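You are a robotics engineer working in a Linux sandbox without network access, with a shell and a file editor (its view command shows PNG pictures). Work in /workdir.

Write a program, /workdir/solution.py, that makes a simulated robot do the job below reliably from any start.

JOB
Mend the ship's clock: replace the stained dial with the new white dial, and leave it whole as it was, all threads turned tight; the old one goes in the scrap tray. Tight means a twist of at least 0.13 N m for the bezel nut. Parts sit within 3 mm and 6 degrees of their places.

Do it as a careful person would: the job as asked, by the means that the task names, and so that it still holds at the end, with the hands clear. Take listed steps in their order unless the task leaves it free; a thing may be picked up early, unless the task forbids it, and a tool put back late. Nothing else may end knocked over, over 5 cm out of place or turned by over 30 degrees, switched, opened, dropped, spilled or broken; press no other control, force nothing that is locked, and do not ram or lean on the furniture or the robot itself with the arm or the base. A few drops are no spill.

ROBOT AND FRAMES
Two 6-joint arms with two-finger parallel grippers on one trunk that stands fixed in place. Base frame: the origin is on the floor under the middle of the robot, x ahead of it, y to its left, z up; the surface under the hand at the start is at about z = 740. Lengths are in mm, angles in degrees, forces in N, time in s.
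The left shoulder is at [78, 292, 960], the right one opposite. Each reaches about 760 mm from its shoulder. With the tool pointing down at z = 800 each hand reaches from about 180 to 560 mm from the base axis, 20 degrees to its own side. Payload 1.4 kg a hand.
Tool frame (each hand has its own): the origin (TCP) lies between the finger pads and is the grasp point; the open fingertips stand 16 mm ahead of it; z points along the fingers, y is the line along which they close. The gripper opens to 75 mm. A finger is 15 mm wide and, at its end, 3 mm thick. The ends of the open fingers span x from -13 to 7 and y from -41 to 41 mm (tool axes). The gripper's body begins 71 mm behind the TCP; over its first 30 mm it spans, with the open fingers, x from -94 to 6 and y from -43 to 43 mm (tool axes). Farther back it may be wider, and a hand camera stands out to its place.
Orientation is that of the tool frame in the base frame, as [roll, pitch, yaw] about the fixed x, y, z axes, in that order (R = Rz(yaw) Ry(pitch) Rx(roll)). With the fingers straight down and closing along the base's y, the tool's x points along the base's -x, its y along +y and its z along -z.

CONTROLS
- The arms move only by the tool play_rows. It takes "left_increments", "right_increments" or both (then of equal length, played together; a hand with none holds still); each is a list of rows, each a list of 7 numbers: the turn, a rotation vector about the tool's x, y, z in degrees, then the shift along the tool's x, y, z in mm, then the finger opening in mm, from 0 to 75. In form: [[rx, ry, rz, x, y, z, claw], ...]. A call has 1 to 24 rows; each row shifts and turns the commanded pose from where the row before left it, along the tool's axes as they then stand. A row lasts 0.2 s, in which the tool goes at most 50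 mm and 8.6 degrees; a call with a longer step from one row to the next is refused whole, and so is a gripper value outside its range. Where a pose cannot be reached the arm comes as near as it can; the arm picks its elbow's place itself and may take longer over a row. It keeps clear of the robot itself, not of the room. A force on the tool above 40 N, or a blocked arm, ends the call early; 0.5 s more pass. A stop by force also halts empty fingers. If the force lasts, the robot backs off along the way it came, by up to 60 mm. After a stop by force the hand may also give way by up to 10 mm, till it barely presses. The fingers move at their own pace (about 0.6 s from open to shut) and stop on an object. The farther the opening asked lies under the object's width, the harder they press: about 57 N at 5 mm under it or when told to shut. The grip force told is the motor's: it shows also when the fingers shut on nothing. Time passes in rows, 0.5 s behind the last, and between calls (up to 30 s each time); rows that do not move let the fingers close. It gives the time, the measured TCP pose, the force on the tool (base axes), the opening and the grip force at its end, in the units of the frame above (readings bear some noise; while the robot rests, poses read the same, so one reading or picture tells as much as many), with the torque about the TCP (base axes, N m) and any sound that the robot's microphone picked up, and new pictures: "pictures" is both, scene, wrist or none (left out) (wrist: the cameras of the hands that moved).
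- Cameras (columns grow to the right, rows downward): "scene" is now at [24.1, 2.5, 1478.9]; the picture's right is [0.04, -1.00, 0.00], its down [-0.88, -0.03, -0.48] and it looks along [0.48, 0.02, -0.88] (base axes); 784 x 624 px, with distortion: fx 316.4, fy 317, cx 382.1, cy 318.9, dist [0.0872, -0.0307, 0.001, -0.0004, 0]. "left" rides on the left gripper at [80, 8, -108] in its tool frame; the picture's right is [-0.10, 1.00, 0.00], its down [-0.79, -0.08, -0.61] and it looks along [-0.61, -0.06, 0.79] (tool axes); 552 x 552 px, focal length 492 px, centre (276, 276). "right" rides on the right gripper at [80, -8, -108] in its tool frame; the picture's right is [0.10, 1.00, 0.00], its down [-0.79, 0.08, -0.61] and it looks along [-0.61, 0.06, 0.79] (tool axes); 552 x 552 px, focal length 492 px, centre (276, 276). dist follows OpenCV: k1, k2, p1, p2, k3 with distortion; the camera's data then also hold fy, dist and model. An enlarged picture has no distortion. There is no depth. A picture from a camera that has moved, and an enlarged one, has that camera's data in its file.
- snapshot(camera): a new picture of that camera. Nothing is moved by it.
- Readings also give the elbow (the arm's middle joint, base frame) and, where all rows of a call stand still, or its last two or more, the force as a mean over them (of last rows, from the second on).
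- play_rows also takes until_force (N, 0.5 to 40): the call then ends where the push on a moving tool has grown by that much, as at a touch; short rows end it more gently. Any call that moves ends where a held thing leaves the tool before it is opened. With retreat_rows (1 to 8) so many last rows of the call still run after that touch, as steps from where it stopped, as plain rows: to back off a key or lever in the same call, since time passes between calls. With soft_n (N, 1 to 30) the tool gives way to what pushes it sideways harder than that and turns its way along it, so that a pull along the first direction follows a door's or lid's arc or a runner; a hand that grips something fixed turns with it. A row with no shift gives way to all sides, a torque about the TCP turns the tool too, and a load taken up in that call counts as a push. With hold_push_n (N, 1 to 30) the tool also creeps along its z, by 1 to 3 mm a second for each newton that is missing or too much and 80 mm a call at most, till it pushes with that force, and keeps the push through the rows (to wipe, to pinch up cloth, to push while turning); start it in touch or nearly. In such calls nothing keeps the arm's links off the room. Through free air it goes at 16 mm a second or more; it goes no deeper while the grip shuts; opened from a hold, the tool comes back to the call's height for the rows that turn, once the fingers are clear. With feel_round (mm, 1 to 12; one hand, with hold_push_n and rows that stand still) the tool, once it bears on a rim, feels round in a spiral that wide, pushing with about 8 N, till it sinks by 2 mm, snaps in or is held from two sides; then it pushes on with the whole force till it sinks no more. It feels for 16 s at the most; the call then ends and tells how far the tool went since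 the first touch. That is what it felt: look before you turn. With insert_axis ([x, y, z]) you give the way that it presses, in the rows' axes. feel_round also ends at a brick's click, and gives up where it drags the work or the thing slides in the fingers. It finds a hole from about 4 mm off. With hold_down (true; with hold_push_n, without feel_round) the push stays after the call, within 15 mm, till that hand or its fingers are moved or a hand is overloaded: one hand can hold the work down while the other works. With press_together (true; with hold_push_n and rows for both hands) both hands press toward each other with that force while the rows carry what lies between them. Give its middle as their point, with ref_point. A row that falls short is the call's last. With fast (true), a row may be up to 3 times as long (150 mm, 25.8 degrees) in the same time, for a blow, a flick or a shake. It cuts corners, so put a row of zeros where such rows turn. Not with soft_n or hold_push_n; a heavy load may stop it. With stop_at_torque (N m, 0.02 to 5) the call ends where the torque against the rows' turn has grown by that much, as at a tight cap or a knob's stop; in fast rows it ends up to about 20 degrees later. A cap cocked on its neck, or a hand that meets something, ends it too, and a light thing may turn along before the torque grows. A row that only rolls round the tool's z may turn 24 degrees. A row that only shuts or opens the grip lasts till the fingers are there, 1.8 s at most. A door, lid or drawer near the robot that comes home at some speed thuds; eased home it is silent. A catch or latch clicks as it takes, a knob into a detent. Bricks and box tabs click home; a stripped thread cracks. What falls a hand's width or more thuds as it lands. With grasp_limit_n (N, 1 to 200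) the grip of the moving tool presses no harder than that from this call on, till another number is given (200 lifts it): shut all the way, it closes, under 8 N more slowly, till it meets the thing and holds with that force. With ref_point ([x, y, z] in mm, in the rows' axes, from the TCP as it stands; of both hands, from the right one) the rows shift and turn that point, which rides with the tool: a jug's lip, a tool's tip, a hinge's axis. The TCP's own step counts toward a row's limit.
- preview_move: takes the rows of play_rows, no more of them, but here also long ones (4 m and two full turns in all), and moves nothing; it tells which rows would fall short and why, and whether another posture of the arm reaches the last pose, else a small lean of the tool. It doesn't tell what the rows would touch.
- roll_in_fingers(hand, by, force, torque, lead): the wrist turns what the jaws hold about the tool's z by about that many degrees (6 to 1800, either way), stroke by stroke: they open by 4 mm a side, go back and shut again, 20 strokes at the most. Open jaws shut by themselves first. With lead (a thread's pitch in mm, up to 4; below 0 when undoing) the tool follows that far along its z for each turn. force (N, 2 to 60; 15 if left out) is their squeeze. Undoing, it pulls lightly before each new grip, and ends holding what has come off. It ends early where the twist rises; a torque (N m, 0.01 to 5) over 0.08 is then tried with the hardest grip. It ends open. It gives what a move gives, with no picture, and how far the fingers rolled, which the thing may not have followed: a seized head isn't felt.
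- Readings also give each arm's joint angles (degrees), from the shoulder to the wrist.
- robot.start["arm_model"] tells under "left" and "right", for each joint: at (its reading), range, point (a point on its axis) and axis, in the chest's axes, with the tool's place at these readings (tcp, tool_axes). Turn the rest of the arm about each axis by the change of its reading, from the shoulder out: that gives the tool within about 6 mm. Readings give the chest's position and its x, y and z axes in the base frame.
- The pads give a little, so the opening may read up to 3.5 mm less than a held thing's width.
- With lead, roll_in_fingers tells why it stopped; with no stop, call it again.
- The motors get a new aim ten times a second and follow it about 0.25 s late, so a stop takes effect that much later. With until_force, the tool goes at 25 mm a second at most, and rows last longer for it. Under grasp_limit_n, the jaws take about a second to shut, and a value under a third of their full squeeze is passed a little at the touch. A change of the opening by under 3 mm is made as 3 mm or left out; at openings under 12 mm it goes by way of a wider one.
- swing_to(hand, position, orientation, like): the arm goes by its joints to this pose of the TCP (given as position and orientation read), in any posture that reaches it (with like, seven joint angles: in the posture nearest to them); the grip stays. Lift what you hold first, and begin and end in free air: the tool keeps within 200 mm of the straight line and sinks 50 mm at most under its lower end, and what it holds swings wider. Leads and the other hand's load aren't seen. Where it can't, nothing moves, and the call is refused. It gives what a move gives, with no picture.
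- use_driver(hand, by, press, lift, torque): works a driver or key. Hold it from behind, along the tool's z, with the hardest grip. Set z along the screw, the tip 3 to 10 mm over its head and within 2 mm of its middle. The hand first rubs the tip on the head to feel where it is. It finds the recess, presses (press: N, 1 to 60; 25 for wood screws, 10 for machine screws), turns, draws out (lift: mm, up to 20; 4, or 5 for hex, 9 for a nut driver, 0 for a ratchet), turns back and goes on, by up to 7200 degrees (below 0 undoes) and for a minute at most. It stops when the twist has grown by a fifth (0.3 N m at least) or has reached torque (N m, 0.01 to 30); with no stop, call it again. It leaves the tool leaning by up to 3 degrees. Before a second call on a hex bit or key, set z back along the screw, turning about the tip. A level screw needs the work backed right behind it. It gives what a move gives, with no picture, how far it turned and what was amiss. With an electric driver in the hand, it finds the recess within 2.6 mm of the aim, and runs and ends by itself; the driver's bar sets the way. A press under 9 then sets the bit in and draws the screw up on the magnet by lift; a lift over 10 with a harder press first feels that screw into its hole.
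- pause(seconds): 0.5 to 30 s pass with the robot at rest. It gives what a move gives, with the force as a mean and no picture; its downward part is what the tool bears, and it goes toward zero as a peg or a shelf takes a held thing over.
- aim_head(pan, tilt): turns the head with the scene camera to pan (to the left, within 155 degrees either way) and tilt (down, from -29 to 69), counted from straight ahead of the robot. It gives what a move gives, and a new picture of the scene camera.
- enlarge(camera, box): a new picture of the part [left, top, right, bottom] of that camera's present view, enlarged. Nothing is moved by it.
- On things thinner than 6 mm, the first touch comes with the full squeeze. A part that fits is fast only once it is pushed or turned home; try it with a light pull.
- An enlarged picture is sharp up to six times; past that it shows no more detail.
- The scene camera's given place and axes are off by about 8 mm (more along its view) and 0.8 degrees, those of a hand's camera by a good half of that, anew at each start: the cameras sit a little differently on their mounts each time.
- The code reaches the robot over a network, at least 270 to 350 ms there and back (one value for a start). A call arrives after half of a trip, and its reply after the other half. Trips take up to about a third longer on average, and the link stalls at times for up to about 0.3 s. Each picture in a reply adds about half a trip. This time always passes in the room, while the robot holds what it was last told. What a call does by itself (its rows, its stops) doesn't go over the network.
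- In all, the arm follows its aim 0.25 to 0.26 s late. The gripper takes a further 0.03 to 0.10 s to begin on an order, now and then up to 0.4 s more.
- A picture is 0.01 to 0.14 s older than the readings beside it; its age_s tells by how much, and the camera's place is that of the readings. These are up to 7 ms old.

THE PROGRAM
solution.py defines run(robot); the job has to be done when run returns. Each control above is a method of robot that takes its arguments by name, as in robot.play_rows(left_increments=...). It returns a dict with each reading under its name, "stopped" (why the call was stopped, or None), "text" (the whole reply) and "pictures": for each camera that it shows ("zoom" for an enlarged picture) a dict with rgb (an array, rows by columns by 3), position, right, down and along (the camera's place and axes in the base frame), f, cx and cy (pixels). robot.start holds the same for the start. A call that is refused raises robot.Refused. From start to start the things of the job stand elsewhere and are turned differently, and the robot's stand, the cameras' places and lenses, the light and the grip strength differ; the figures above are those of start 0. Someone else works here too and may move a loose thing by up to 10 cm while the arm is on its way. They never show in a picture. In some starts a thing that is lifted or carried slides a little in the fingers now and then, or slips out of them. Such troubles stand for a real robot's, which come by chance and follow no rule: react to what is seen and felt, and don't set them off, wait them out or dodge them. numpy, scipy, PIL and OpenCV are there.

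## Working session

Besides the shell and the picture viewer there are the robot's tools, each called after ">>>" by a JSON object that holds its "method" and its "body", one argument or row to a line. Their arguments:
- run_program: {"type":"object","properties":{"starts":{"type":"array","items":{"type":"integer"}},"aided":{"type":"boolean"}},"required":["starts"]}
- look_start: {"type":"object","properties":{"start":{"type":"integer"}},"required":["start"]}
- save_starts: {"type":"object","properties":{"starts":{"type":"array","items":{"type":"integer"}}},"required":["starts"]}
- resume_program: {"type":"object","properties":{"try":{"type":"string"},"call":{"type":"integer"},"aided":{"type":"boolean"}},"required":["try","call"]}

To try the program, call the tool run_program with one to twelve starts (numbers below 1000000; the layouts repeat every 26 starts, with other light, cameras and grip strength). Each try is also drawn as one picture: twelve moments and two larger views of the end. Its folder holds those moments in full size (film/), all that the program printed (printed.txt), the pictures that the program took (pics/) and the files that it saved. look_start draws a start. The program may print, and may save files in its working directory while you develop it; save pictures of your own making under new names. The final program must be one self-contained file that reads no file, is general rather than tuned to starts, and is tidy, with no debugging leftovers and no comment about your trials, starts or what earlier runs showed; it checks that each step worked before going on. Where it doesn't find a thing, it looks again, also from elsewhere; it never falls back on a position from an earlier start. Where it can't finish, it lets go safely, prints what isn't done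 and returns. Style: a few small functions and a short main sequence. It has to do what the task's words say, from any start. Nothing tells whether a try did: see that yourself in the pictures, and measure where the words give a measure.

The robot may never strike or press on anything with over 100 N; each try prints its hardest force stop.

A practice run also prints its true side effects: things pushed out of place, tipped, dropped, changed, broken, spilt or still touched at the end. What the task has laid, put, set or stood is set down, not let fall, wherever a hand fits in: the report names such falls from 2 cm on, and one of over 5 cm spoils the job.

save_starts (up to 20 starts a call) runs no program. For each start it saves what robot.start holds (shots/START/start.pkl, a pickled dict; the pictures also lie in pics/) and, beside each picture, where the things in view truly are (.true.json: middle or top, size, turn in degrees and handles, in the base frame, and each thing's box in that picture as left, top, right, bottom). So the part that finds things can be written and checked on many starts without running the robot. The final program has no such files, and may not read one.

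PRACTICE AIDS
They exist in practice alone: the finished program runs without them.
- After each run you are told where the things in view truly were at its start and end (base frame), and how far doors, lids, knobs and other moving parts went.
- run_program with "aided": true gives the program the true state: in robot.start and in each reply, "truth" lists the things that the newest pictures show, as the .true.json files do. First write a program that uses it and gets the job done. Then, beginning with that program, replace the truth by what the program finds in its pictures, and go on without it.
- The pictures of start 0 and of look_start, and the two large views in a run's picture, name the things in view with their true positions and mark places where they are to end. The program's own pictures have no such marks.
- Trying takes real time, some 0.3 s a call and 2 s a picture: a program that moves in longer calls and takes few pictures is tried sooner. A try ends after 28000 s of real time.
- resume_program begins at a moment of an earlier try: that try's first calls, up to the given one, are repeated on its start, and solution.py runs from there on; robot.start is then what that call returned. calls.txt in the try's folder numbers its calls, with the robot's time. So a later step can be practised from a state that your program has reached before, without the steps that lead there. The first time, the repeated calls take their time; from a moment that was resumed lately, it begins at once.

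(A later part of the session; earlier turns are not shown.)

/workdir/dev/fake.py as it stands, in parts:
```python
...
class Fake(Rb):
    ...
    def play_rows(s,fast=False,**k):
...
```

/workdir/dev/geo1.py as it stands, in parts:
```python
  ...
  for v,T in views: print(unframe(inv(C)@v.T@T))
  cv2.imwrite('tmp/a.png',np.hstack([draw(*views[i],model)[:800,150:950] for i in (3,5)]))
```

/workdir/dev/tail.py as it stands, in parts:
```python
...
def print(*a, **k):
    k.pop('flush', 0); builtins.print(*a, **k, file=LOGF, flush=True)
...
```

```bash
cd /workdir && sed -n 262,279p src/f_job.py; grep -n "def gauge" -A 32 src/f_job.py; grep -n "def inspect" -A 22 src/f_job.py; sed -n 125,260p runs/031_start124/calls.txt | cut -c1-200; ls runs/031_start124/pics | grep png | sed -n 60,200p | tr '\n' ' '
```

```text
        return off

    def inspect(self, part):
        """Look at how a part sits in the fingers; if the fit is poor, try whether it has slid or tilted."""
        arm = part.arm
        guess = arm.pose() @ part.held
        view = self.view_of(arm, part, guess, 8)
        loose, heights = ((2, 0.1, 1.5, 12), (0,)) if part.small else ((2, 1.5, 4, 6), (0, -3, 3))
        quality, pose = arm.find(view, part, guess, loose, 6, part.turns(6, guess), heights)
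        if quality < 0.55:
            slid = arm.find(view, part, guess, (4, 3, 8, 12), 10, part.turns(2), (-8, -4, 0, 4), range(-12, 13, 6))
            quality, pose = slid if slid[0] > quality + 0.1 else (quality, pose)
        if not part.gripped() or (quality < 0.45 and not part.tumbled()):
            raise Trouble(f'the {part.name} is not in the fingers')
        self.found(arm, part, view, pose, 20)
        part.held = inv(arm.pose()) @ part.pose

    def visit(self, part, place):
252:    def gauge(self, arm, part):
253-        """Look at a part that lies in the clock; returns its pose counted from its home, or None if it is not there."""
254-        home = self.clock @ part.home
255-        view = self.view_of(arm, part, home, 8)
256-        quality, pose = arm.find(view, part, home, (1, 4, 1.5, 20), 4, part.turns(6), (0, 3, 6, 9))
257-        if quality < 0.55 or norm(pose[:2, 3] - home[:2, 3]) > 4:
258-            return None
259-        self.found(arm, part, view, pose, 20)
260-        off, part.pose, part.astray = inv(home) @ part.pose, None, False
261-        part.out = float(np.clip(off[2, 3], 0, THREAD)) if part in self.nuts else 0.0
262-        return off
263-
264-    def inspect(self, part):
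265-        """Look at how a part sits in the fingers; if the fit is poor, try whether it has slid or tilted."""
266-        arm = part.arm
267-        guess = arm.pose() @ part.held
268-        view = self.view_of(arm, part, guess, 8)
269-        loose, heights = ((2, 0.1, 1.5, 12), (0,)) if part.small else ((2, 1.5, 4, 6), (0, -3, 3))
270-        quality, pose = arm.find(view, part, guess, loose, 6, part.turns(6, guess), heights)
271-        if quality < 0.55:
272-            slid = arm.find(view, part, guess, (4, 3, 8, 12), 10, part.turns(2), (-8, -4, 0, 4), range(-12, 13, 6))
273-            quality, pose = slid if slid[0] > quality + 0.1 else (quality, pose)
274-        if not part.gripped() or (quality < 0.45 and not part.tumbled()):
275-            raise Trouble(f'the {part.name} is not in the fingers')
276-        self.found(arm, part, view, pose, 20)
277-        part.held = inv(arm.pose()) @ part.pose
278-
279-    def visit(self, part, place):
280-        """Bring a hand to where its camera has the freest view of a place, and spot a thing from there."""
281-        load = next((other for other in self.parts if other.arm), None)
282-        aside, stands = frame((0, 1.3 * load.held[1, 3] if load else 0, 0)), []
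283-        spread = [flat(*(place[:2, 3] + polar(25, a)), TABLE) for a in (0, 90, 180, 270)]
284-        for turn, arm in product((0, 45, -45, 80, -80), [load.arm] if load else self.handiest(place)):
264:    def inspect(self, part):
265-        """Look at how a part sits in the fingers; if the fit is poor, try whether it has slid or tilted."""
266-        arm = part.arm
267-        guess = arm.pose() @ part.held
268-        view = self.view_of(arm, part, guess, 8)
269-        loose, heights = ((2, 0.1, 1.5, 12), (0,)) if part.small else ((2, 1.5, 4, 6), (0, -3, 3))
270-        quality, pose = arm.find(view, part, guess, loose, 6, part.turns(6, guess), heights)
271-        if quality < 0.55:
272-            slid = arm.find(view, part, guess, (4, 3, 8, 12), 10, part.turns(2), (-8, -4, 0, 4), range(-12, 13, 6))
273-            quality, pose = slid if slid[0] > quality + 0.1 else (quality, pose)
274-        if not part.gripped() or (quality < 0.45 and not part.tumbled()):
275-            raise Trouble(f'the {part.name} is not in the fingers')
276-        self.found(arm, part, view, pose, 20)
277-        part.held = inv(arm.pose()) @ part.pose
278-
279-    def visit(self, part, place):
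280-        """Bring a hand to where its camera has the freest view of a place, and spot a thing from there."""
281-        load = next((other for other in self.parts if other.arm), None)
282-        aside, stands = frame((0, 1.3 * load.held[1, 3] if load else 0, 0)), []
283-        spread = [flat(*(place[:2, 3] + polar(25, a)), TABLE) for a in (0, 90, 180, 270)]
284-        for turn, arm in product((0, 45, -45, 80, -80), [load.arm] if load else self.handiest(place)):
285-            heading = arm.outward(place[:, 3]) + turn
286-            tool = arm.aloft(tips_at((*(place[:2, 3] - polar(40, heading)), SAFE), heading, 10) @ aside)
125 384.9 s play_rows
126 386.7 s play_rows
127 388.4 s play_rows
128 389.8 s play_rows
129 391.3 s play_rows
130 392.5 s play_rows
131 393.8 s play_rows
132 395.0 s play_rows
133 396.9 s play_rows
134 399.5 s play_rows
135 401.1 s play_rows
136 404.0 s play_rows
137 404.3 s snapshot
138 407.5 s play_rows
139 407.8 s snapshot
140 411.1 s play_rows
141 412.9 s play_rows
142 414.8 s play_rows
143 416.8 s play_rows
144 417.1 s enlarge
145 421.0 s play_rows
146 421.3 s enlarge
147 424.9 s play_rows
148 427.4 s play_rows
149 429.0 s play_rows
150 429.3 s enlarge
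151 434.1 s play_rows
152 434.4 s snapshot
153 437.3 s play_rows
154 437.7 s snapshot
155 440.6 s play_rows
156 442.4 s play_rows
157 444.1 s play_rows
158 445.5 s play_rows
159 446.9 s play_rows
160 448.2 s play_rows
161 449.4 s play_rows
162 450.7 s play_rows
163 451.9 s play_rows
164 454.4 s play_rows
165 457.4 s play_rows
166 461.1 s play_rows
167 461.4 s snapshot
168 462.0 s snapshot
169 464.6 s play_rows
170 464.9 s snapshot
171 465.5 s enlarge
172 468.0 s play_rows
173 468.3 s enlarge
174 474.4 s play_rows
175 474.8 s enlarge
176 482.8 s play_rows
177 483.1 s enlarge
178 487.0 s play_rows
179 487.4 s enlarge
180 496.1 s play_rows
181 498.3 s play_rows
182 498.6 s enlarge
183 503.3 s play_rows
184 507.8 s play_rows
185 508.1 s enlarge
186 518.1 s play_rows
187 521.4 s play_rows
188 521.7 s enlarge
189 528.9 s play_rows
190 529.2 s enlarge
191 536.0 s play_rows
192 536.3 s enlarge
193 544.5 s play_rows
194 548.2 s play_rows
195 548.5 s enlarge
196 559.0 s play_rows
197 559.3 s enlarge
198 569.4 s play_rows
199 573.1 s play_rows
200 573.4 s enlarge
201 578.7 s play_rows
202 579.0 s enlarge
203 585.2 s play_rows
204 585.5 s enlarge
205 591.5 s play_rows
206 591.8 s enlarge
207 596.7 s play_rows
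208 597.0 s enlarge
209 601.8 s play_rows
210 602.1 s enlarge
211 607.4 s play_rows
212 612.5 s play_rows
213 612.8 s snapshot
214 615.0 s play_rows
215 615.3 s snapshot
216 617.6 s play_rows
217 619.5 s play_rows
218 621.0 s play_rows
219 622.9 s play_rows
220 627.7 s play_rows
221 628.1 s enlarge
222 632.6 s play_rows
223 633.0 s enlarge
224 637.3 s play_rows
225 637.6 s enlarge
226 641.2 s play_rows
227 643.4 s play_rows
228 645.1 s play_rows
229 645.4 s enlarge
230 648.6 s play_rows
231 649.0 s enlarge
232 653.5 s play_rows
233 655.8 s play_rows
234 656.2 s enlarge
235 659.4 s play_rows
236 659.8 s enlarge
237 661.9 s play_rows
238 662.3 s enlarge
239 664.4 s play_rows
240 666.2 s play_rows
241 667.7 s play_rows
242 669.0 s play_rows
243 673.2 s play_rows
244 677.5 s play_rows
245 681.8 s play_rows
246 686.0 s play_rows
247 688.0 s play_rows
248 690.1 s play_rows
249 694.3 s play_rows
250 698.6 s play_rows
251 702.9 s play_rows
252 707.2 s play_rows
253 709.2 s play_rows
254 712.1 s play_rows
255 714.9 s play_rows
256 715.2 s enlarge
257 717.6 s play_rows
258 717.9 s enlarge
259 721.2 s play_rows
260 721.5 s enlarge
231_zoom.png 233_zoom.png 237_zoom.png 239_zoom.png 242_zoom.png 245_zoom.png 247_zoom.png 249_zoom.png 251_zoom.png 253_zoom.png 257_right.png 259_right.png 265_zoom.png 267_zoom.png 269_zoom.png 274_zoom.png 276_zoom.png 279_zoom.png 281_zoom.png 283_zoom.png 302_zoom.png 304_zoom.png 307_zoom.png 309_zoom.png 328_left.png 329_left.png 332_zoom.png 334_zoom.png 336_zoom.png 340_zoom.png 342_zoom.png 344_zoom.png 346_zoom.png 348_zoom.png 350_zoom.png 352_zoom.png 354_zoom.png 357_zoom.png 359_zoom.png 361_zoom.png 364_zoom.png 383_zoom.png 385_zoom.png 387_zoom.png 389_zoom.png 409_left.png 410_left.png 413_zoom.png 415_zoom.png 417_zoom.png 419_zoom.png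 423_zoom.png 425_zoom.png 427_zoom.png 429_zoom.png 431_zoom.png 433_zoom.png 435_zoom.png 437_zoom.png 456_zoom.png 458_zoom.png 460_zoom.png 462_zoom.png 
```

```bash
cd /workdir && cat mont.py; ls runs/031_start124/pics | grep png | tr '\n' ' '; echo; ls runs/031_start108/pics | grep png | tr '\n' ' '; cat runs/031_start124/pics/283_zoom.json | head -c 900
```

```text
import pickle,cv2,numpy as np
ims=[]
for i in range(26):
    s=pickle.load(open(f'shots/{i}/start.pkl','rb'))
    im=s['pictures']['scene']['rgb'][110:450,140:640,::-1].copy()
    cv2.putText(im,str(i),(5,25),0,0.9,(0,0,255),2)
    ims.append(im)
ims+= [ims[0]*0]*4
for k in range(3):
    g=ims[k*9:k*9+9]
    cv2.imwrite(f'tmp/m{k}.png',np.vstack([np.hstack(g[r*3:r*3+3]) for r in range(3)]))
000_left.png 000_right.png 000_scene.png 004_scene.png 005_zoom.png 008_left.png 009_left.png 013_right.png 014_right.png 018_zoom.png 021_left.png 023_left.png 029_left.png 038_left.png 047_left.png 055_zoom.png 058_zoom.png 063_zoom.png 065_left.png 068_left.png 073_left.png 080_left.png 087_left.png 094_zoom.png 096_zoom.png 101_zoom.png 104_left.png 107_left.png 111_left.png 118_left.png 124_left.png 131_zoom.png 133_zoom.png 137_zoom.png 140_left.png 142_left.png 149_zoom.png 151_zoom.png 155_zoom.png 157_left.png 159_left.png 173_left.png 176_left.png 181_zoom.png 183_zoom.png 188_zoom.png 190_left.png 192_left.png 206_left.png 207_left.png 209_left.png 210_zoom.png 212_zoom.png 214_zoom.png 217_zoom.png 219_zoom.png 222_zoom.png 225_zoom.png 229_zoom.png 231_zoom.png 233_zoom.png 237_zoom.png 239_zoom.png 242_zoom.png 245_zoom.png 247_zoom.png 249_zoom.png 251_zoom.png 253_zoom.png 257_right.png 259_right.png 265_zoom.png 267_zoom.png 269_zoom.png 274_zoom.png 276_zoom.png 279_zoom.png 281_zoom.png 283_zoom.png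 302_zoom.png 304_zoom.png 307_zoom.png 309_zoom.png 328_left.png 329_left.png 332_zoom.png 334_zoom.png 336_zoom.png 340_zoom.png 342_zoom.png 344_zoom.png 346_zoom.png 348_zoom.png 350_zoom.png 352_zoom.png 354_zoom.png 357_zoom.png 359_zoom.png 361_zoom.png 364_zoom.png 383_zoom.png 385_zoom.png 387_zoom.png 389_zoom.png 409_left.png 410_left.png 413_zoom.png 415_zoom.png 417_zoom.png 419_zoom.png 423_zoom.png 425_zoom.png 427_zoom.png 429_zoom.png 431_zoom.png 433_zoom.png 435_zoom.png 437_zoom.png 456_zoom.png 458_zoom.png 460_zoom.png 462_zoom.png 
000_left.png 000_right.png 000_scene.png 004_scene.png 005_zoom.png 008_left.png 009_left.png 013_right.png 014_right.png 017_zoom.png 020_right.png 022_right.png 028_right.png 037_right.png 046_right.png 054_zoom.png 057_zoom.png 062_zoom.png 066_left.png 068_left.png 073_left.png 080_left.png 087_left.png 094_zoom.png 096_zoom.png 101_zoom.png 103_left.png 106_left.png 110_left.png 117_left.png 123_left.png 130_zoom.png 132_zoom.png 136_zoom.png 140_right.png 142_right.png 149_zoom.png 151_zoom.png 155_zoom.png 159_left.png 161_left.png 175_right.png 177_right.png 182_zoom.png 184_zoom.png 189_zoom.png 192_left.png 194_left.png 208_right.png 210_right.png 217_zoom.png 219_zoom.png 223_zoom.png 226_right.png 228_right.png 234_zoom.png 236_zoom.png 238_zoom.png 243_zoom.png 245_zoom.png 248_zoom.png 250_zoom.png 252_zoom.png 259_zoom.png 262_zoom.png 264_zoom.png 266_zoom.png 268_zoom.png 270_zoom.png 272_zoom.png 275_zoom.png 277_zoom.png 280_zoom.png 282_zoom.png 284_zoom.png 286_zoom.png 288_zoom.png 290_zoom.png 292_zoom.png 294_zoom.png 297_zoom.png 301_zoom.png 303_zoom.png 307_zoom.png 309_zoom.png 312_right.png 313_right.png 315_zoom.png 317_zoom.png 319_zoom.png 321_zoom.png 323_zoom.png 325_zoom.png 329_zoom.png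 332_zoom.png 334_zoom.png 336_zoom.png 339_zoom.png 342_zoom.png 346_zoom.png 348_zoom.png 351_zoom.png 353_zoom.png 355_zoom.png 357_zoom.png 359_zoom.png 362_zoom.png 366_zoom.png 368_zoom.png 370_zoom.png 372_zoom.png 374_zoom.png 376_zoom.png 379_zoom.png 381_zoom.png 383_zoom.png 387_zoom.png 390_zoom.png 393_zoom.png 395_zoom.png 397_zoom.png 399_zoom.png 401_zoom.png 403_zoom.png 405_zoom.png 407_zoom.png 409_zoom.png 412_zoom.png 414_zoom.png 416_zoom.png 418_zoom.png 420_zoom.png 422_zoom.png 424_zoom.png 426_zoom.png 428_zoom.png 432_zoom.png 435_zoom.png 438_zoom.png 440_zoom.png 442_zoom.png 444_zoom.png 446_zoom.png 448_zoom.png 450_zoom.png 452_zoom.png 454_zoom.png 456_zoom.png 459_zoom.png 461_zoom.png 463_zoom.png 465_zoom.png 467_zoom.png 469_zoom.png 471_zoom.png 473_zoom.png 475_zoom.png 479_zoom.png 481_zoom.png 484_zoom.png 486_zoom.png 488_zoom.png 490_zoom.png 492_zoom.png 494_zoom.png 496_zoom.png 498_zoom.png 500_zoom.png 503_zoom.png 505_zoom.png 507_zoom.png 509_zoom.png 511_zoom.png 513_zoom.png 515_zoom.png 517_zoom.png 519_zoom.png 522_zoom.png 525_zoom.png 527_zoom.png 530_zoom.png 533_zoom.png 536_right.png 537_right.png 539_zoom.png 541_zoom.png 543_zoom.png 545_zoom.png 547_zoom.png 549_zoom.png 551_right.png 552_right.png 554_right.png 555_zoom.png 558_zoom.png 561_zoom.png 563_zoom.png 565_zoom.png 568_zoom.png 572_zoom.png 574_zoom.png 576_zoom.png 578_zoom.png 581_zoom.png 583_zoom.png 586_zoom.png 588_zoom.png 590_zoom.png 592_zoom.png 595_zoom.png 597_zoom.png 599_zoom.png 602_zoom.png 605_zoom.png 607_zoom.png 610_zoom.png 612_zoom.png 615_zoom.png 617_zoom.png 619_zoom.png 621_zoom.png 623_zoom.png 625_zoom.png 627_zoom.png 629_zoom.png 631_zoom.png 633_zoom.png 635_zoom.png 637_zoom.png 639_zoom.png 641_zoom.png 643_zoom.png 646_zoom.png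 648_zoom.png 650_zoom.png 653_zoom.png 656_zoom.png 659_zoom.png 661_zoom.png 663_zoom.png 665_zoom.png 667_zoom.png 669_zoom.png 671_zoom.png 673_zoom.png 675_zoom.png 677_zoom.png 679_zoom.png 681_zoom.png 683_zoom.png 685_zoom.png 687_zoom.png 689_zoom.png 691_zoom.png 693_zoom.png 696_zoom.png 699_zoom.png 701_zoom.png 704_zoom.png 706_zoom.png {"position": [317.1, 258.3, 879.3], "right": [0.1625, 0.9863, -0.0289], "down": [0.786, -0.1117, 0.608], "along": [0.5964, -0.1215, -0.7934], "f": 659.5, "cx": 182.2, "cy": 368.4, "age_s": 0.109}
```

```bash
cd /workdir && cat > pm.py <<'E'
import sys, glob, cv2, numpy as np
run, cols, size = sys.argv[1], int(sys.argv[2]), int(sys.argv[3])
ims=[]
for n in sys.argv[4:]:
    f=glob.glob(f'runs/{run}/pics/{int(n):03d}_*.png')[0]
    im=cv2.imread(f); s=size/max(im.shape[:2]); im=cv2.resize(im,None,fx=s,fy=s,interpolation=cv2.INTER_AREA)
    c=np.zeros((size,size,3),np.uint8); c[:im.shape[0],:im.shape[1]]=im[:size,:size]
    cv2.putText(c,n,(5,22),0,0.7,(0,0,255),2); ims.append(c)
while len(ims)%cols: ims.append(ims[0]*0)
cv2.imwrite('tmp/a.png',np.vstack([np.hstack(ims[r:r+cols]) for r in range(0,len(ims),cols)]))
E
python pm.py 031_start124 4 380 157 159 173 176 181 183 188 190 192 206 207 209 210 212 214 217
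```

```text
(no output)
```

View /workdir/tmp/a.png

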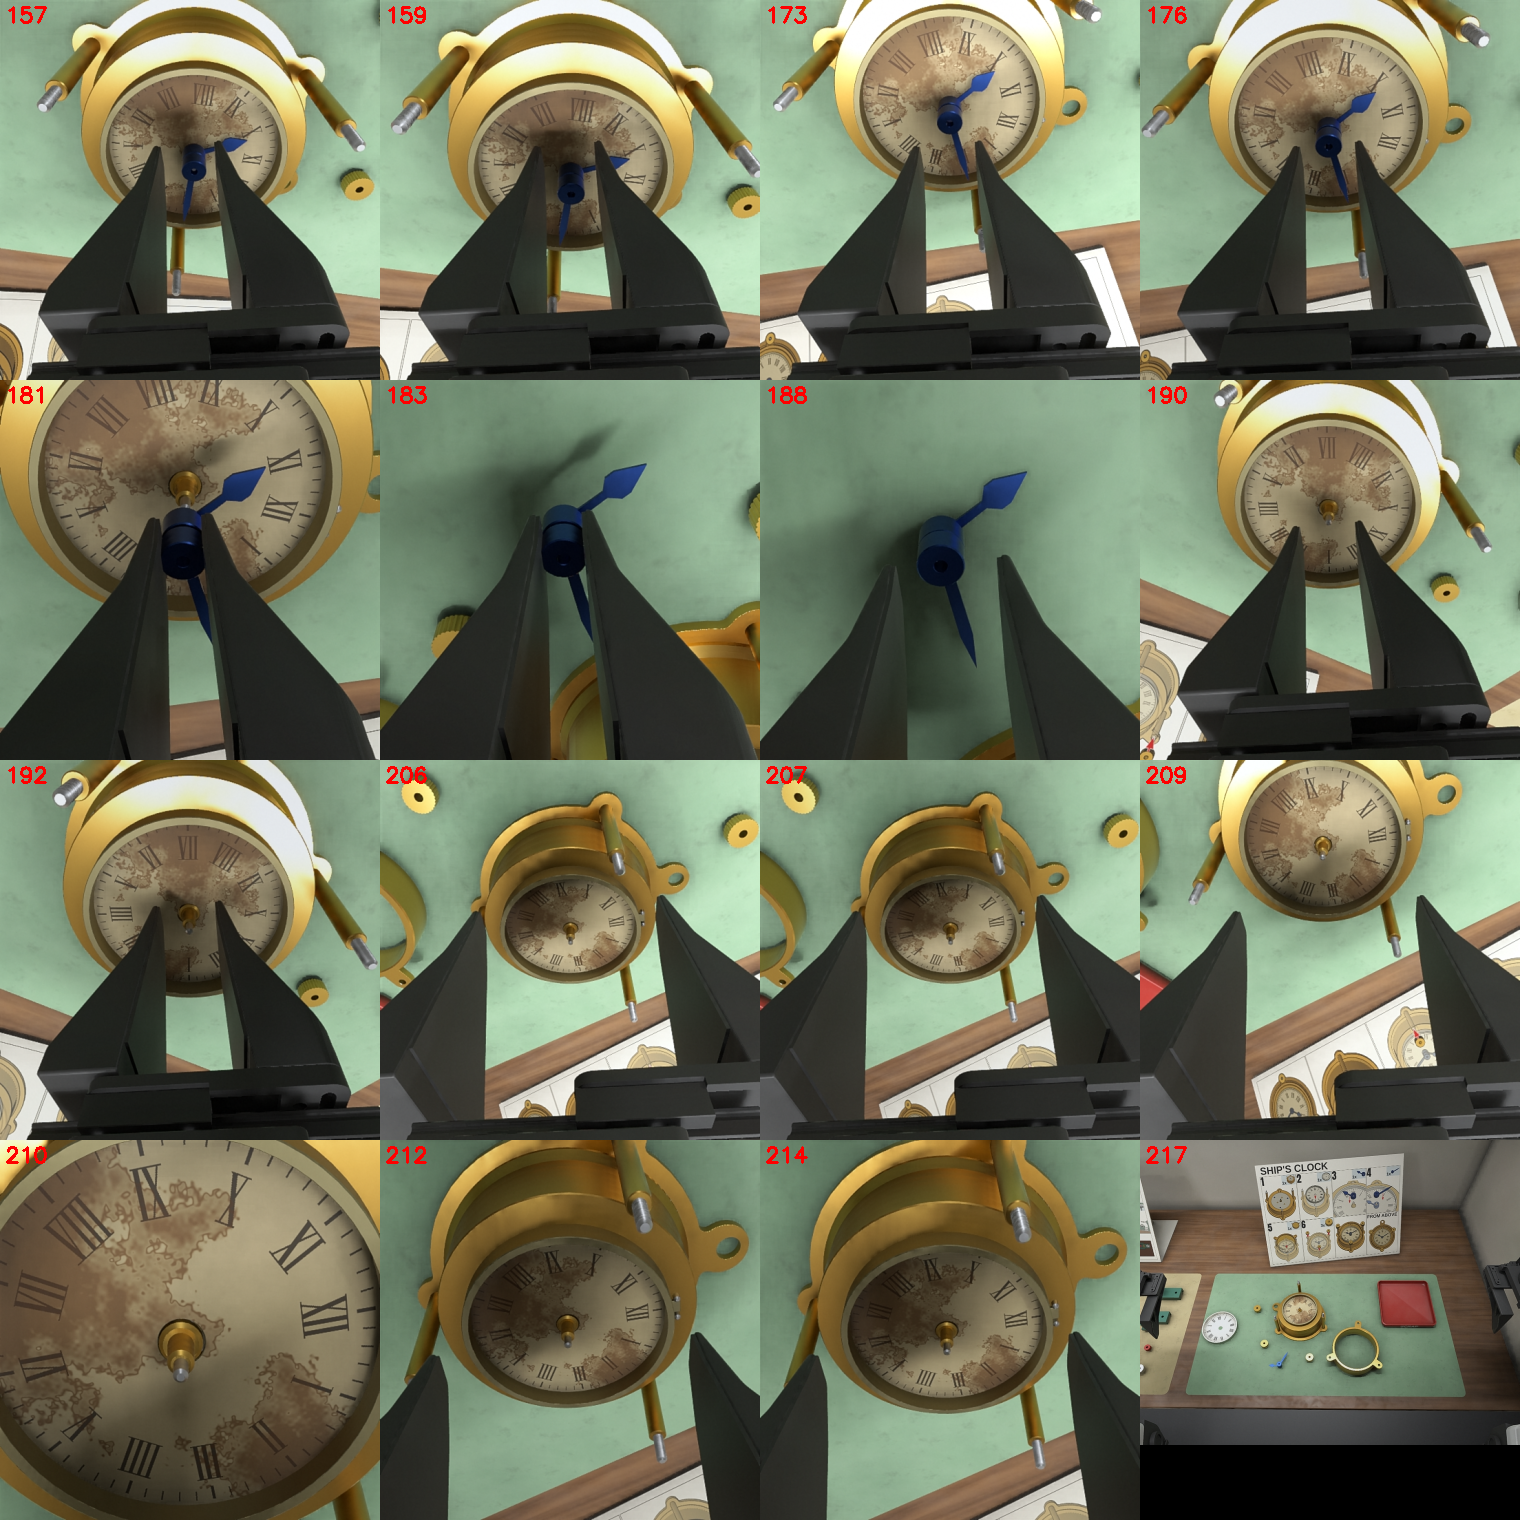

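```bash
cd /workdir && python pm.py 031_start124 4 380 247 249 251 253 274 276 279 281 283 302 304 307 309 364 383 387
```

```text
(no output)
```

View /workdir/tmp/a.png

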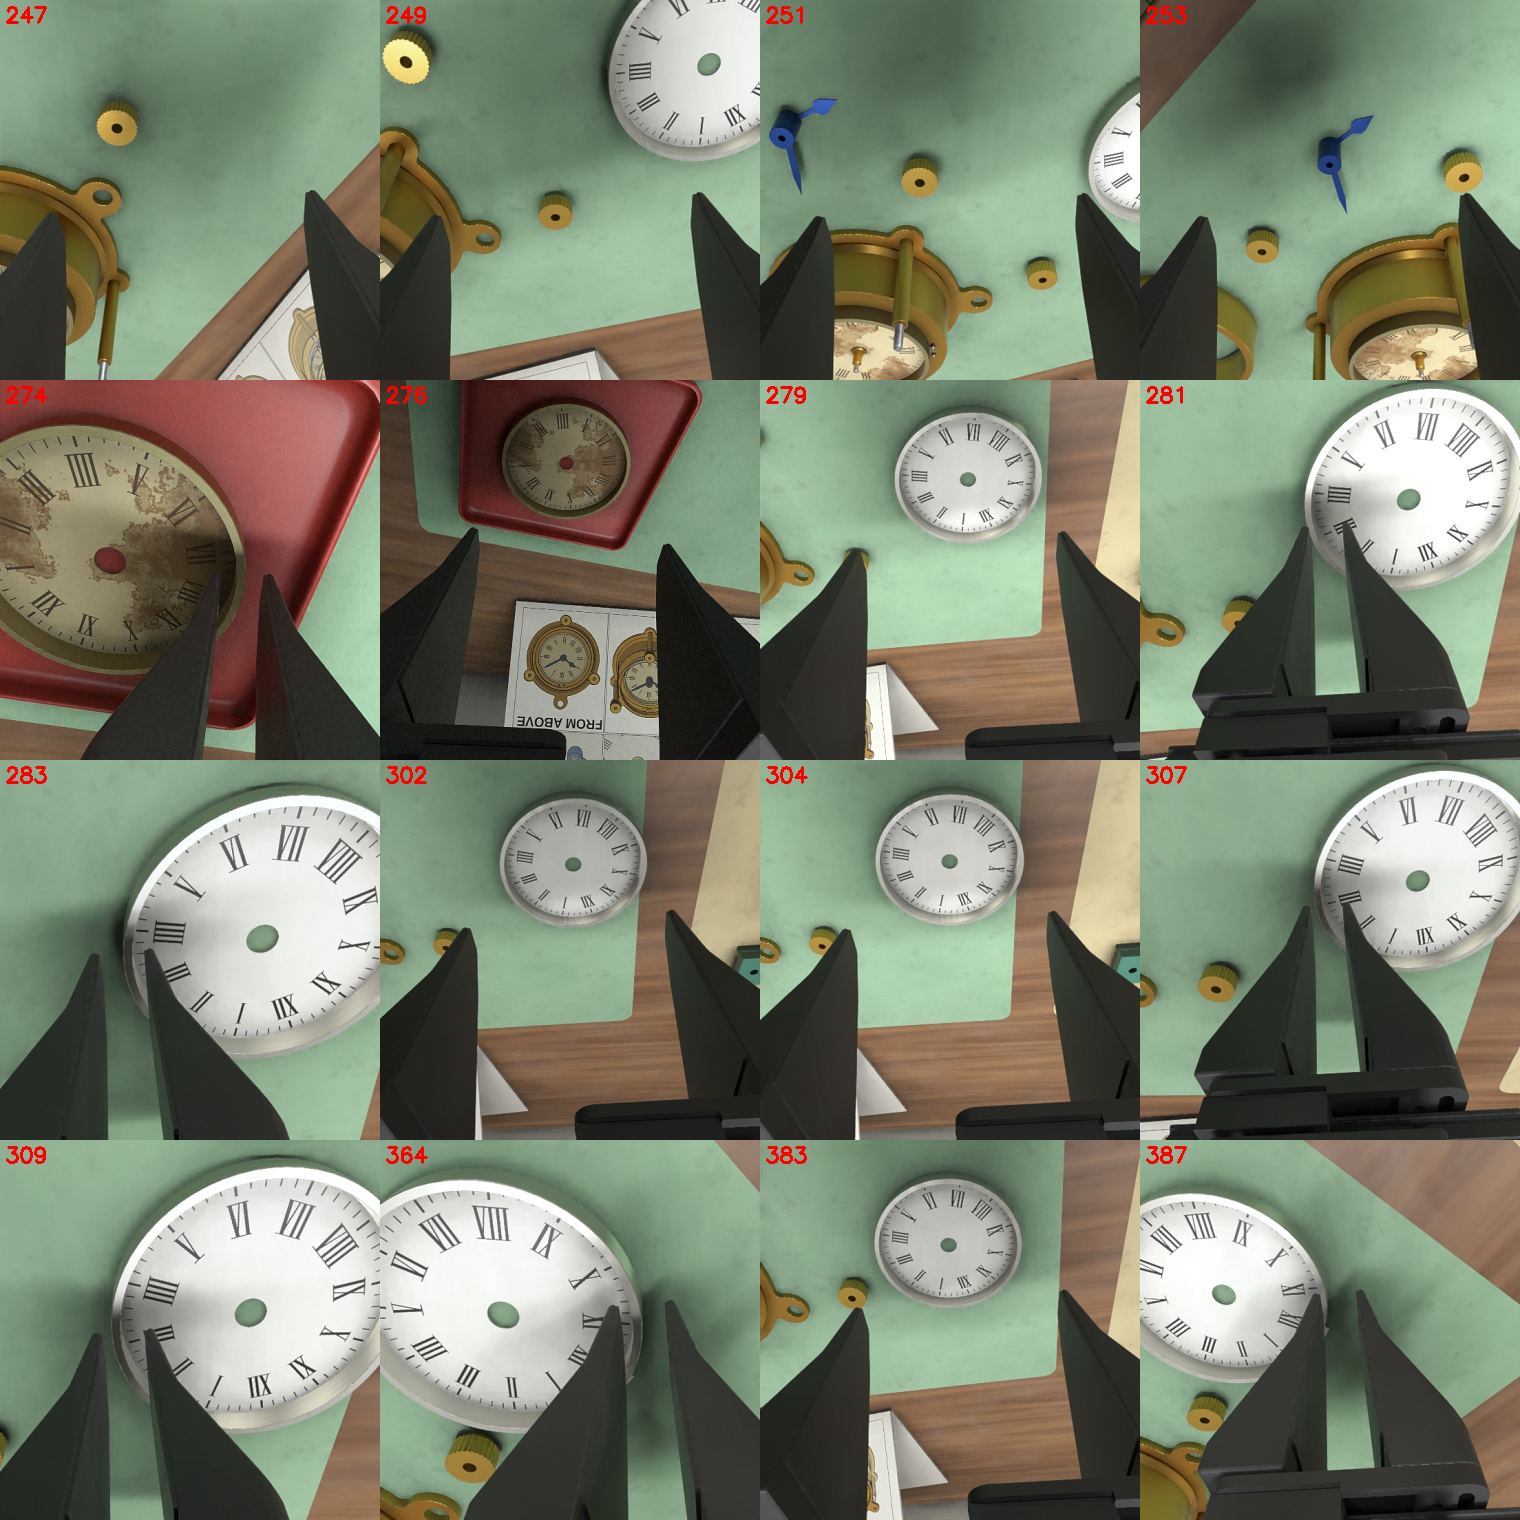

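```bash
cd /workdir && grep -rh "out of reach" runs/*/log.txt runs/*/printed.txt | cut -c1-420 | sort | uniq -c | sort -rn | head -20; cat dev/tail.py; cat dev/x5.py | head -40
```

```text
      7 install: a pose was out of reach
      5 screw_on: a nut is out of reach
      4 unscrew: a nut is out of reach
      4 recover: the bezel nut is out of reach
      4    [21 play_rows] left hand out of reach, approached as far as the arm can: row 1 (row 1: joint 6 at its end (1 is at the shoulder); short by 1.0 mm and 23.0 degrees)
      4     raise Trouble(self.reply['stopped'] or 'a pose was out of reach')
      3 recover: the minute hand is out of reach
      3    [25 play_rows] left hand out of reach, approached as far as the arm can: row 1 (row 1: joint 6 at its end (1 is at the shoulder); short by 1.0 mm and 23.0 degrees)
      3    [13 play_rows] left hand out of reach, approached as far as the arm can: row 7 (row 7: joint 4 at its end (1 is at the shoulder); short by 6.0 mm and 4.0 degrees)
      3    [13 play_rows] left hand out of reach, approached as far as the arm can: row 7 (row 7: joint 4 at its end (1 is at the shoulder); short by 10.0 mm and 8.0 degrees)
      2    [24 play_rows] left hand out of reach, approached as far as the arm can: row 6 (row 6: joint 6 at its end (1 is at the shoulder); short by 1.0 mm and 9.0 degrees)
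      2    [24 play_rows] left hand out of reach, approached as far as the arm can: row 6 (row 6: joint 6 at its end (1 is at the shoulder); short by 1.0 mm and 10.0 degrees)
      2    [22 play_rows] left hand out of reach, approached as far as the arm can: row 13 (row 13: joint 6 at its end (1 is at the shoulder); short by 1.0 mm and 13.0 degrees)
      2    [22 play_rows] left hand out of reach, approached as far as the arm can: row 13 (row 13: joint 6 at its end (1 is at the shoulder); short by 1.0 mm and 11.0 degrees)
      2    [20 play_rows] left hand out of reach, approached as far as the arm can: row 6 (row 6: joint 6 at its end (1 is at the shoulder); short by 1.0 mm and 15.0 degrees)
      2    [20 play_rows] left hand out of reach, approached as far as the arm can: row 6 (row 6: joint 6 at its end (1 is at the shoulder); short by 1.0 mm and 10.0 degrees)
      2    [20 play_rows] left hand out of reach, approached as far as the arm can: row 2 (row 2: joint 4 at its end (1 is at the shoulder); short by 20.0 mm and 1.0 degrees)
      2    [18 play_rows] left hand out of reach, approached as far as the arm can: row 13 (row 13: joint 6 at its end (1 is at the shoulder); short by 2.0 mm and 21.0 degrees)
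      2    [18 play_rows] left hand out of reach, approached as far as the arm can: row 13 (row 13: joint 6 at its end (1 is at the shoulder); short by 1.0 mm and 19.0 degrees)
      1 take_off: a pose was out of reach

# ======== dev harness
import pickle, time, os
np.set_printoptions(precision=2, suppress=True, linewidth=170)
FITS = []
import builtins
LOGF = open('log.txt', 'w')
def print(*a, **k):
    k.pop('flush', 0); builtins.print(*a, **k, file=LOGF, flush=True)
class Rec:
    def __init__(s, robot, replay=None, upto=0):
        s.robot = robot; s.log = []; s.Refused = robot.Refused; s.old = []; s.n = 0
        s.start = robot.start
        if replay:
            s.start, old = pickle.load(open('/workdir/runs/%s/log.pkl' % replay, 'rb'))[:2]
            s.old = old[:upto]
        s.truth = s.start.get('truth'); s.t = 0
    def __getattr__(s, name):
        def f(**k):
            s.n += 1
            if s.n <= len(s.old):
                n0, k0, r0 = s.old[s.n-1]
                assert n0 == name, (s.n, n0, name)
                s.log.append((n0, k0, r0)); r = dict(r0)
                r['pictures'] = {c: dict(p, rgb=cv2.imdecode(p['rgb'], 1)) for c, p in r0['pictures'].items()}
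                if s.n == len(s.old): print('---- live from here')
            else:
                try: r = getattr(s.robot, name)(**k); r0 = dict(r)
                except s.Refused as e: print('   [%d REFUSED] %s' % (s.n, e)); s.n -= 1; raise
                r0['pictures'] = {c: dict(p, rgb=cv2.imencode('.png', p['rgb'])[1]) for c, p in r['pictures'].items()}
                s.log.append((name, k, r0))
            s.truth = r.get('truth', s.truth); s.t = r.get('time_s', s.t)
            extra = [l for l in r['text'].split('\n') if not l.startswith(('time_s', 'left_', 'right_', 'chest', 'head', 'left joints', 'right joints')) and 'times; it has' not in l and l.strip() and l != 'taken']
            if extra: print('   [%d %s]' % (s.n, name), ' | '.join(extra)[:400])
            return r
        return f
    def save(s):
        pickle.dump((s.start, s.log, FITS), open('log.pkl', 'wb'))
    def true(s, *names):
        return [(x['name'], [int(v) for v in x['centre']], int(x['yaw']), x['tilt']) for x in (s.truth or []) if 'centre' in x and any(n in x['name'] for n in names)]
REC = None
_locate = locate
def locate(view, shape, pose, sigma, span, *a, **k):
    q, x = _locate(view, shape, pose, sigma, span, *a, **k)
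    T = pose(x); E = shape.seen(T); uv = view.project(T, E)[0]
    FITS.append(dict(n=REC.n, q=q, x=x, T=T, T0=pose(0*x), uv=uv.astype(np.float32), ok=view.shows(uv), free=cv2.imencode('.png', view.free)[1], sigma=sigma, span=span))
    print('      fit@%d q=%.2f n=%d' % (REC.n, q, view.shows(uv).sum()), x)
    return q, x
T00 = time.time()
def say(*a): print('[%d %.0fs %.0fr]' % (REC.n, REC.t, time.time()-T00), *a, flush=True)
def st(arm, tag=''):
    P = arm.pose(); r = arm.reply; h = arm.side
    say(tag, 'tip', apply(P, (0, 0, TIP)) - (0, 0, TABLE), 'head %.1f' % heading_of(P), 'z', np.degrees(P[:2, 2]), 'aim-read', arm.aim[:3, 3]-arm.read[:3, 3], 'F', r.get(h+'_mean force', r[h+'_force']), 'T', r[h+'_wrist_torque'], 'w', arm.width, r[h+'_grip_force'])
def run(robot):
    global REC
    REC = Rec(robot, *globals().get('REPLAY', ()))
    import traceback
    try: main(REC)
    except Exception:
        print(traceback.format_exc()); builtins.print(traceback.format_exc()[-300:])
    finally:
        say('end'); REC.save(); builtins.print('calls', REC.n, 'sim', REC.t, 'real', int(time.time()-T00))
DROPS = {2: [('take_off', 'minute hand', 25), ('install', 'hour hand', 20), ('install', 'bezel', 20)],
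         13: [('take_off', 'hour hand', 30), ('install', 'white dial', 25), ('install', 'minute hand', 30)],
         22: [('take_off', 'minute hand', 42), ('scrap', 'stained dial', 40), ('install', 'minute hand', 15)],
         10: [('take_off', 'bezel', 35), ('install', 'hour hand', 38), ('screw_on', 'bezel nut', 45)],
         19: [('unscrew', 'bezel nut', 62), ('take_off', 'hour hand', 14), ('install', 'minute hand', 110)]}
_attempt2 = attempt; NOW = None; PLAN5 = []
def attempt(b, step, part):
    global NOW
    NOW = step.__name__; _attempt2(b, step, part)
_inspect = Bench.inspect
def inspect(b, part):
    import sys
    _inspect(b, part)
    hit = [d for d in PLAN5 if d[:2] == (NOW, part.name)]
    if hit and sys._getframe(1).f_code.co_name in ('carry', 'unscrew'):
        PLAN5.remove(hit[0]); radius = hit[0][2]; rng = np.random.default_rng(radius + len(PLAN5))
        arm = part.arm; c = b.clock[:2, 3]; way = rng.uniform(0, 360)
        xy = c + polar(radius, bearing(arm.base - c) + rng.uniform(-70, 70) + (180 if radius < 40 and rng.random() < .5 else 0))
        head = arm.outward(xy); off = apply(tips_at((0, 0, 0), head, 0) @ part.held, (0, 0, 0))[:2]
        arm.travel(tips_at((*(xy - off - polar(15, way)), SAFE), head, 0))
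        arm.toward(tips_at((*(xy - off - polar(8, way)), SAFE), head, 0), 8); arm.claw = part.opening
        arm.toward(tips_at((*(xy - off + polar(15, way)), SAFE), head, 0), 8); arm.wait(4); arm.play()
        say('DROPPED', part.name, xy); raise Trouble('dropped on purpose')
Bench.inspect = inspect
_main = main
def main(robot):
    PLAN5.extend(DROPS.get(layout(robot), [])); _main(robot)
```

```bash
cd /workdir && cp solution.py solution_final_031.py && cat > solution.py <<'E'
import numpy as np
def run(robot):
    def go(tag, rows):
        r = robot.play_rows(left_increments=rows)
        extra = [l for l in r['text'].split('\n') if not l.startswith(('time_s', 'left_', 'right_', 'chest', 'head', 'left joints', 'right joints')) and l.strip()]
        print(tag, r['left_position'], r['left_orientation'], r['stopped'], extra)
    print(robot.start['text'])
    go('still', [[0,0,0,0,0,0,75]]*2)
    go('out', [[0,0,0,-40,0,0,75]]*14)
    go('still', [[0,0,0,0,0,0,75]]*3)
    go('back', [[0,0,0,40,0,0,75]]*14)
    go('still', [[0,0,0,0,0,0,75]]*3)
    go('lean', [[0,8,0,0,0,0,75]]*8)
    go('still', [[0,0,0,0,0,0,75]]*3)
    go('back', [[0,-8,0,0,0,0,75]]*8)
    go('still', [[0,0,0,0,0,0,75]]*3)
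    go('roll', [[0,0,20,0,0,0,75]]*9)
    go('still', [[0,0,0,0,0,0,75]]*3)
    go('back', [[0,0,-20,0,0,0,75]]*9)
    go('still', [[0,0,0,0,0,0,75]]*3)
E
```

```text
(no output)
```

>>> {"method": "run_program", "body": {
  "starts": [20]
}}

```text
start 20: the program ran to its end; ended at 21 s after 13 calls; force stops 0; side effects: none; picture: runs/032_start20/film.png
truly, at the start (base frame, mm): clock case middle [435.0, 73.0, 783.0], turned -26.0 degrees; white dial middle [402.0, 293.0, 745.0], turned -73.0 degrees; glazed bezel middle [429.0, 59.0, 800.0], turned -26.0 degrees; hour hand middle [428.0, 77.0, 792.0], turned -26.0 degrees; minute hand middle [449.0, 69.0, 800.0], turned -26.0 degrees; bezel nut middle [504.0, 73.0, 822.0], turned -26.0 degrees; bezel nut middle [393.0, 127.0, 822.0], turned -26.0 degrees; bezel nut middle [402.0, 4.0, 822.0], turned -26.0 degrees; stained dial middle [434.0, 70.0, 789.0], turned -26.0 degrees; scrap tray middle [480.0, -232.0, 748.0], turned -90.0 degrees; steel clamp nut middle [280.0, 472.0, 747.0], turned -90.0 degrees; red lock knob middle [338.0, 472.0, 746.0], turned -90.0 degrees; rest saddle middle [417.0, 474.0, 759.0], turned -90.0 degrees
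truly, at the end (base frame, mm): clock case middle [435.0, 73.0, 783.0], turned -26.0 degrees; white dial middle [402.0, 293.0, 745.0], turned -73.0 degrees; glazed bezel middle [429.0, 59.0, 800.0], turned -26.0 degrees; hour hand middle [428.0, 77.0, 792.0], turned -26.0 degrees; minute hand middle [449.0, 69.0, 800.0], turned -26.0 degrees; bezel nut middle [504.0, 73.0, 822.0], turned -26.0 degrees; bezel nut middle [393.0, 127.0, 822.0], turned -26.0 degrees; bezel nut middle [402.0, 4.0, 822.0], turned -26.0 degrees; stained dial middle [434.0, 70.0, 789.0], turned -26.0 degrees; scrap tray middle [480.0, -232.0, 748.0], turned -90.0 degrees
time_s: 0.0
left_position: [294.2, 157.7, 1017.1]
left_orientation: [-179.8, -0.2, -180.0]
left_force: [-0.2, -1.0, 0.5]
left_wrist_torque: [-0.01, 0.0, 0.02]
left_width: 75.0
left_grip_force: 0.1
left_joint angles: [26.9, 9.4, 0.0, 86.0, 84.7, 89.7, 26.9]
left_elbow: [116.1, 271.1, 1219.9]
right_position: [253.7, -98.4, 1013.5]
right_orientation: [179.7, -0.1, -179.9]
right_force: [0.2, 1.2, 0.0]
right_wrist_torque: [0.01, 0.02, -0.01]
right_width: 75.0
right_grip_force: 0.0
right_joint angles: [40.1, 9.0, 0.0, 87.2, 83.6, 89.7, 40.1]
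right_elbow: [107.1, -259.9, 1220.9]
chest position: [0.0, -0.0, 960.0]
chest axes: [[1.0, -0.0002, 0.0], [0.0002, 1.0, 0.0], [0.0, 0.0, 1.0]]
head pan, tilt: [-1.0, 60.2]
still [294.2, 157.7, 1017.1] [-179.8, -0.2, -180.0] None []
out [354.7, 156.7, 1015.3] [-179.6, 0.1, 180.0] None ['left hand out of reach, approached as far as the arm can: row 2 (row 2: joint 4 at its end (1 is at the shoulder); short by 20.0 mm and 0.0 degrees)']
still [355.1, 157.0, 1015.1] [-179.6, 0.2, 180.0] None []
back [85.2, 155.6, 1012.4] [-179.3, -0.3, 179.8] None ['left hand out of reach, approached as far as the arm can: row 7 (row 7: joint 4 at its end (1 is at the shoulder); short by 10.0 mm and 0.0 degrees)']
still [85.3, 155.6, 1012.4] [-179.3, -0.4, 179.8] None []
lean [85.8, 156.6, 1010.8] [-179.2, -3.7, 179.9] None ['left hand out of reach, approached as far as the arm can: row 1 (row 1: joint 4 at its end (1 is at the shoulder); short by 2.0 mm and 4.0 degrees)']
still [85.9, 156.6, 1010.7] [-179.2, -3.6, 180.0] None []
back [86.1, 154.3, 1009.0] [-178.8, 19.3, -179.9] None ['left hand out of reach, approached as far as the arm can: row 4 (row 4: joint 4 at its end (1 is at the shoulder); short by 1.0 mm and 7.0 degrees)']
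still [86.1, 154.3, 1009.0] [-178.8, 19.3, -179.9] None []
roll [87.5, 153.8, 1008.5] [174.3, -18.7, 13.5] None ['left hand out of reach, approached as far as the arm can: row 9 (row 9: joint 4 at its end (1 is at the shoulder); short by 2.0 mm and 12.0 degrees)']
still [87.0, 153.8, 1008.3] [174.3, -18.7, 13.3] None []
back [86.5, 152.1, 1007.1] [-174.3, 18.6, -167.4] None []
still [87.0, 152.4, 1007.0] [-174.4, 18.6, -167.2] None []
```

```bash
cd /workdir && cat > solution.py <<'E'
import numpy as np
def run(robot):
    def show(tag, r):
        extra = [l for l in r['text'].split('\n') if not l.startswith(('time_s', 'left_', 'right_', 'chest', 'head', 'left joints', 'right joints')) and l.strip()]
        print(tag, r.get('time_s'), r.get('left_position'), r.get('left_orientation'), r.get('left_force'), r['stopped'], extra)
        return r
    def go(tag, rows, **k): return show(tag, robot.play_rows(left_increments=rows, **k))
    def sync(r):
        try: return show('swing', robot.swing_to(hand='left', position=r['left_position'], orientation=r['left_orientation'], like=r['left_joint angles']))
        except robot.Refused as e: print('refused', e); return r
    r = go('still', [[0,0,0,0,0,0,75]]*2)
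    print(robot.preview_move(left_increments=[[0,0,0,0,0,0,75]]))
    r = go('out', [[0,0,0,-40,0,0,75]]*14)
    print(robot.preview_move(left_increments=[[0,0,0,0,0,0,75]])['text'])
    r = sync(r); r = sync(r); r = sync(r)
    go('still', [[0,0,0,0,0,0,75]]*3)
    go('back', [[0,0,0,40,0,0,75]]*2)
    r = go('down', [[0,0,0,0,0,40,20]]*6+[[0,0,0,0,0,0,20]]*3)
    r = sync(r); r = sync(r)
    r = go('down', [[0,0,0,0,0,5,20]]*8+[[0,0,0,0,0,0,20]]*3)
    r = sync(r); r = go('still', [[0,0,0,0,0,0,20]]*3)
    r = go('up', [[0,0,0,0,0,-10,20]]*4+[[0,0,0,0,0,0,20]]*3)
E
```

```text
(no output)
```

>>> {"method": "run_program", "body": {
  "starts": [20]
}}

```text
start 20: the program ran to its end; ended at 21 s after 16 calls; force stops 0; side effects: none; picture: runs/033_start20/film.png
truly, at the start (base frame, mm): clock case middle [435.0, 73.0, 783.0], turned -26.0 degrees; white dial middle [402.0, 293.0, 745.0], turned -73.0 degrees; glazed bezel middle [429.0, 59.0, 800.0], turned -26.0 degrees; hour hand middle [428.0, 77.0, 792.0], turned -26.0 degrees; minute hand middle [449.0, 69.0, 800.0], turned -26.0 degrees; bezel nut middle [504.0, 73.0, 822.0], turned -26.0 degrees; bezel nut middle [393.0, 127.0, 822.0], turned -26.0 degrees; bezel nut middle [402.0, 4.0, 822.0], turned -26.0 degrees; stained dial middle [434.0, 70.0, 789.0], turned -26.0 degrees; scrap tray middle [480.0, -232.0, 748.0], turned -90.0 degrees; steel clamp nut middle [280.0, 472.0, 747.0], turned -90.0 degrees; red lock knob middle [338.0, 472.0, 746.0], turned -90.0 degrees; rest saddle middle [417.0, 474.0, 759.0], turned -90.0 degrees
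truly, at the end (base frame, mm): clock case middle [435.0, 73.0, 783.0], turned -26.0 degrees; white dial middle [402.0, 293.0, 745.0], turned -73.0 degrees; glazed bezel middle [429.0, 59.0, 800.0], turned -26.0 degrees; hour hand middle [428.0, 77.0, 792.0], turned -26.0 degrees; minute hand middle [449.0, 69.0, 800.0], turned -26.0 degrees; bezel nut middle [504.0, 73.0, 822.0], turned -26.0 degrees; bezel nut middle [393.0, 127.0, 822.0], turned -26.0 degrees; bezel nut middle [402.0, 4.0, 822.0], turned -26.0 degrees; stained dial middle [434.0, 70.0, 789.0], turned -26.0 degrees; steel clamp nut middle [280.0, 472.0, 747.0], turned -90.0 degrees; red lock knob middle [338.0, 472.0, 746.0], turned -90.0 degrees; rest saddle middle [417.0, 474.0, 759.0], turned -90.0 degrees; scrap tray middle [480.0, -232.0, 748.0], turned -90.0 degrees
still 1.1 [294.2, 157.7, 1017.1] [-179.8, -0.2, -180.0] [-0.7, 0.3, 0.5] None []
{'stopped': None, 'text': 'every row is in reach', 'every row is in reach': '', 'pictures': {}}
out 2.7 [355.7, 157.3, 1014.1] [-179.6, 0.2, 180.0] [-1.1, 0.7, -1.1] None ['left hand out of reach, approached as far as the arm can: row 2 (row 2: joint 4 at its end (1 is at the shoulder); short by 20.0 mm and 0.0 degrees)']
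every row is in reach
swing 4.0 [355.7, 156.8, 1014.3] [-179.6, 0.3, 180.0] [-0.7, -0.5, -0.4] None []
swing 5.0 [355.8, 156.7, 1014.1] [-179.6, 0.2, 180.0] [-1.0, -0.6, -0.2] None []
swing 6.1 [355.8, 156.7, 1014.1] [-179.6, 0.3, 180.0] [-0.2, -0.3, -0.3] None []
still 7.5 [355.8, 156.7, 1014.1] [-179.6, 0.3, 180.0] [-0.3, 0.5, -0.4] None []
back 8.8 [276.6, 155.8, 1013.1] [-179.6, 0.0, 179.9] [2.8, -2.0, 2.4] None []
down 11.4 [276.8, 154.3, 774.5] [-179.3, 0.5, 180.0] [-0.3, 0.2, 0.8] None []
swing 12.4 [276.8, 154.4, 774.6] [-179.3, 0.5, 180.0] [0.6, 0.4, 0.3] None []
swing 13.4 [276.8, 154.4, 774.6] [-179.3, 0.5, 180.0] [-0.6, -0.4, 0.0] None []
down 16.5 [278.6, 153.4, 754.7] [-179.1, 0.2, 179.9] [-1.4, 2.8, 19.1] None []
swing 17.5 [278.5, 153.5, 756.0] [-179.0, 0.1, 179.9] [-0.5, -0.2, 0.1] None []
still 19.0 [278.5, 153.4, 755.9] [-179.0, 0.1, 179.9] [-0.3, 1.5, 0.8] None []
up 21.2 [277.5, 154.6, 791.5] [-179.2, -0.1, 180.0] [0.2, 0.0, -1.4] None []
```

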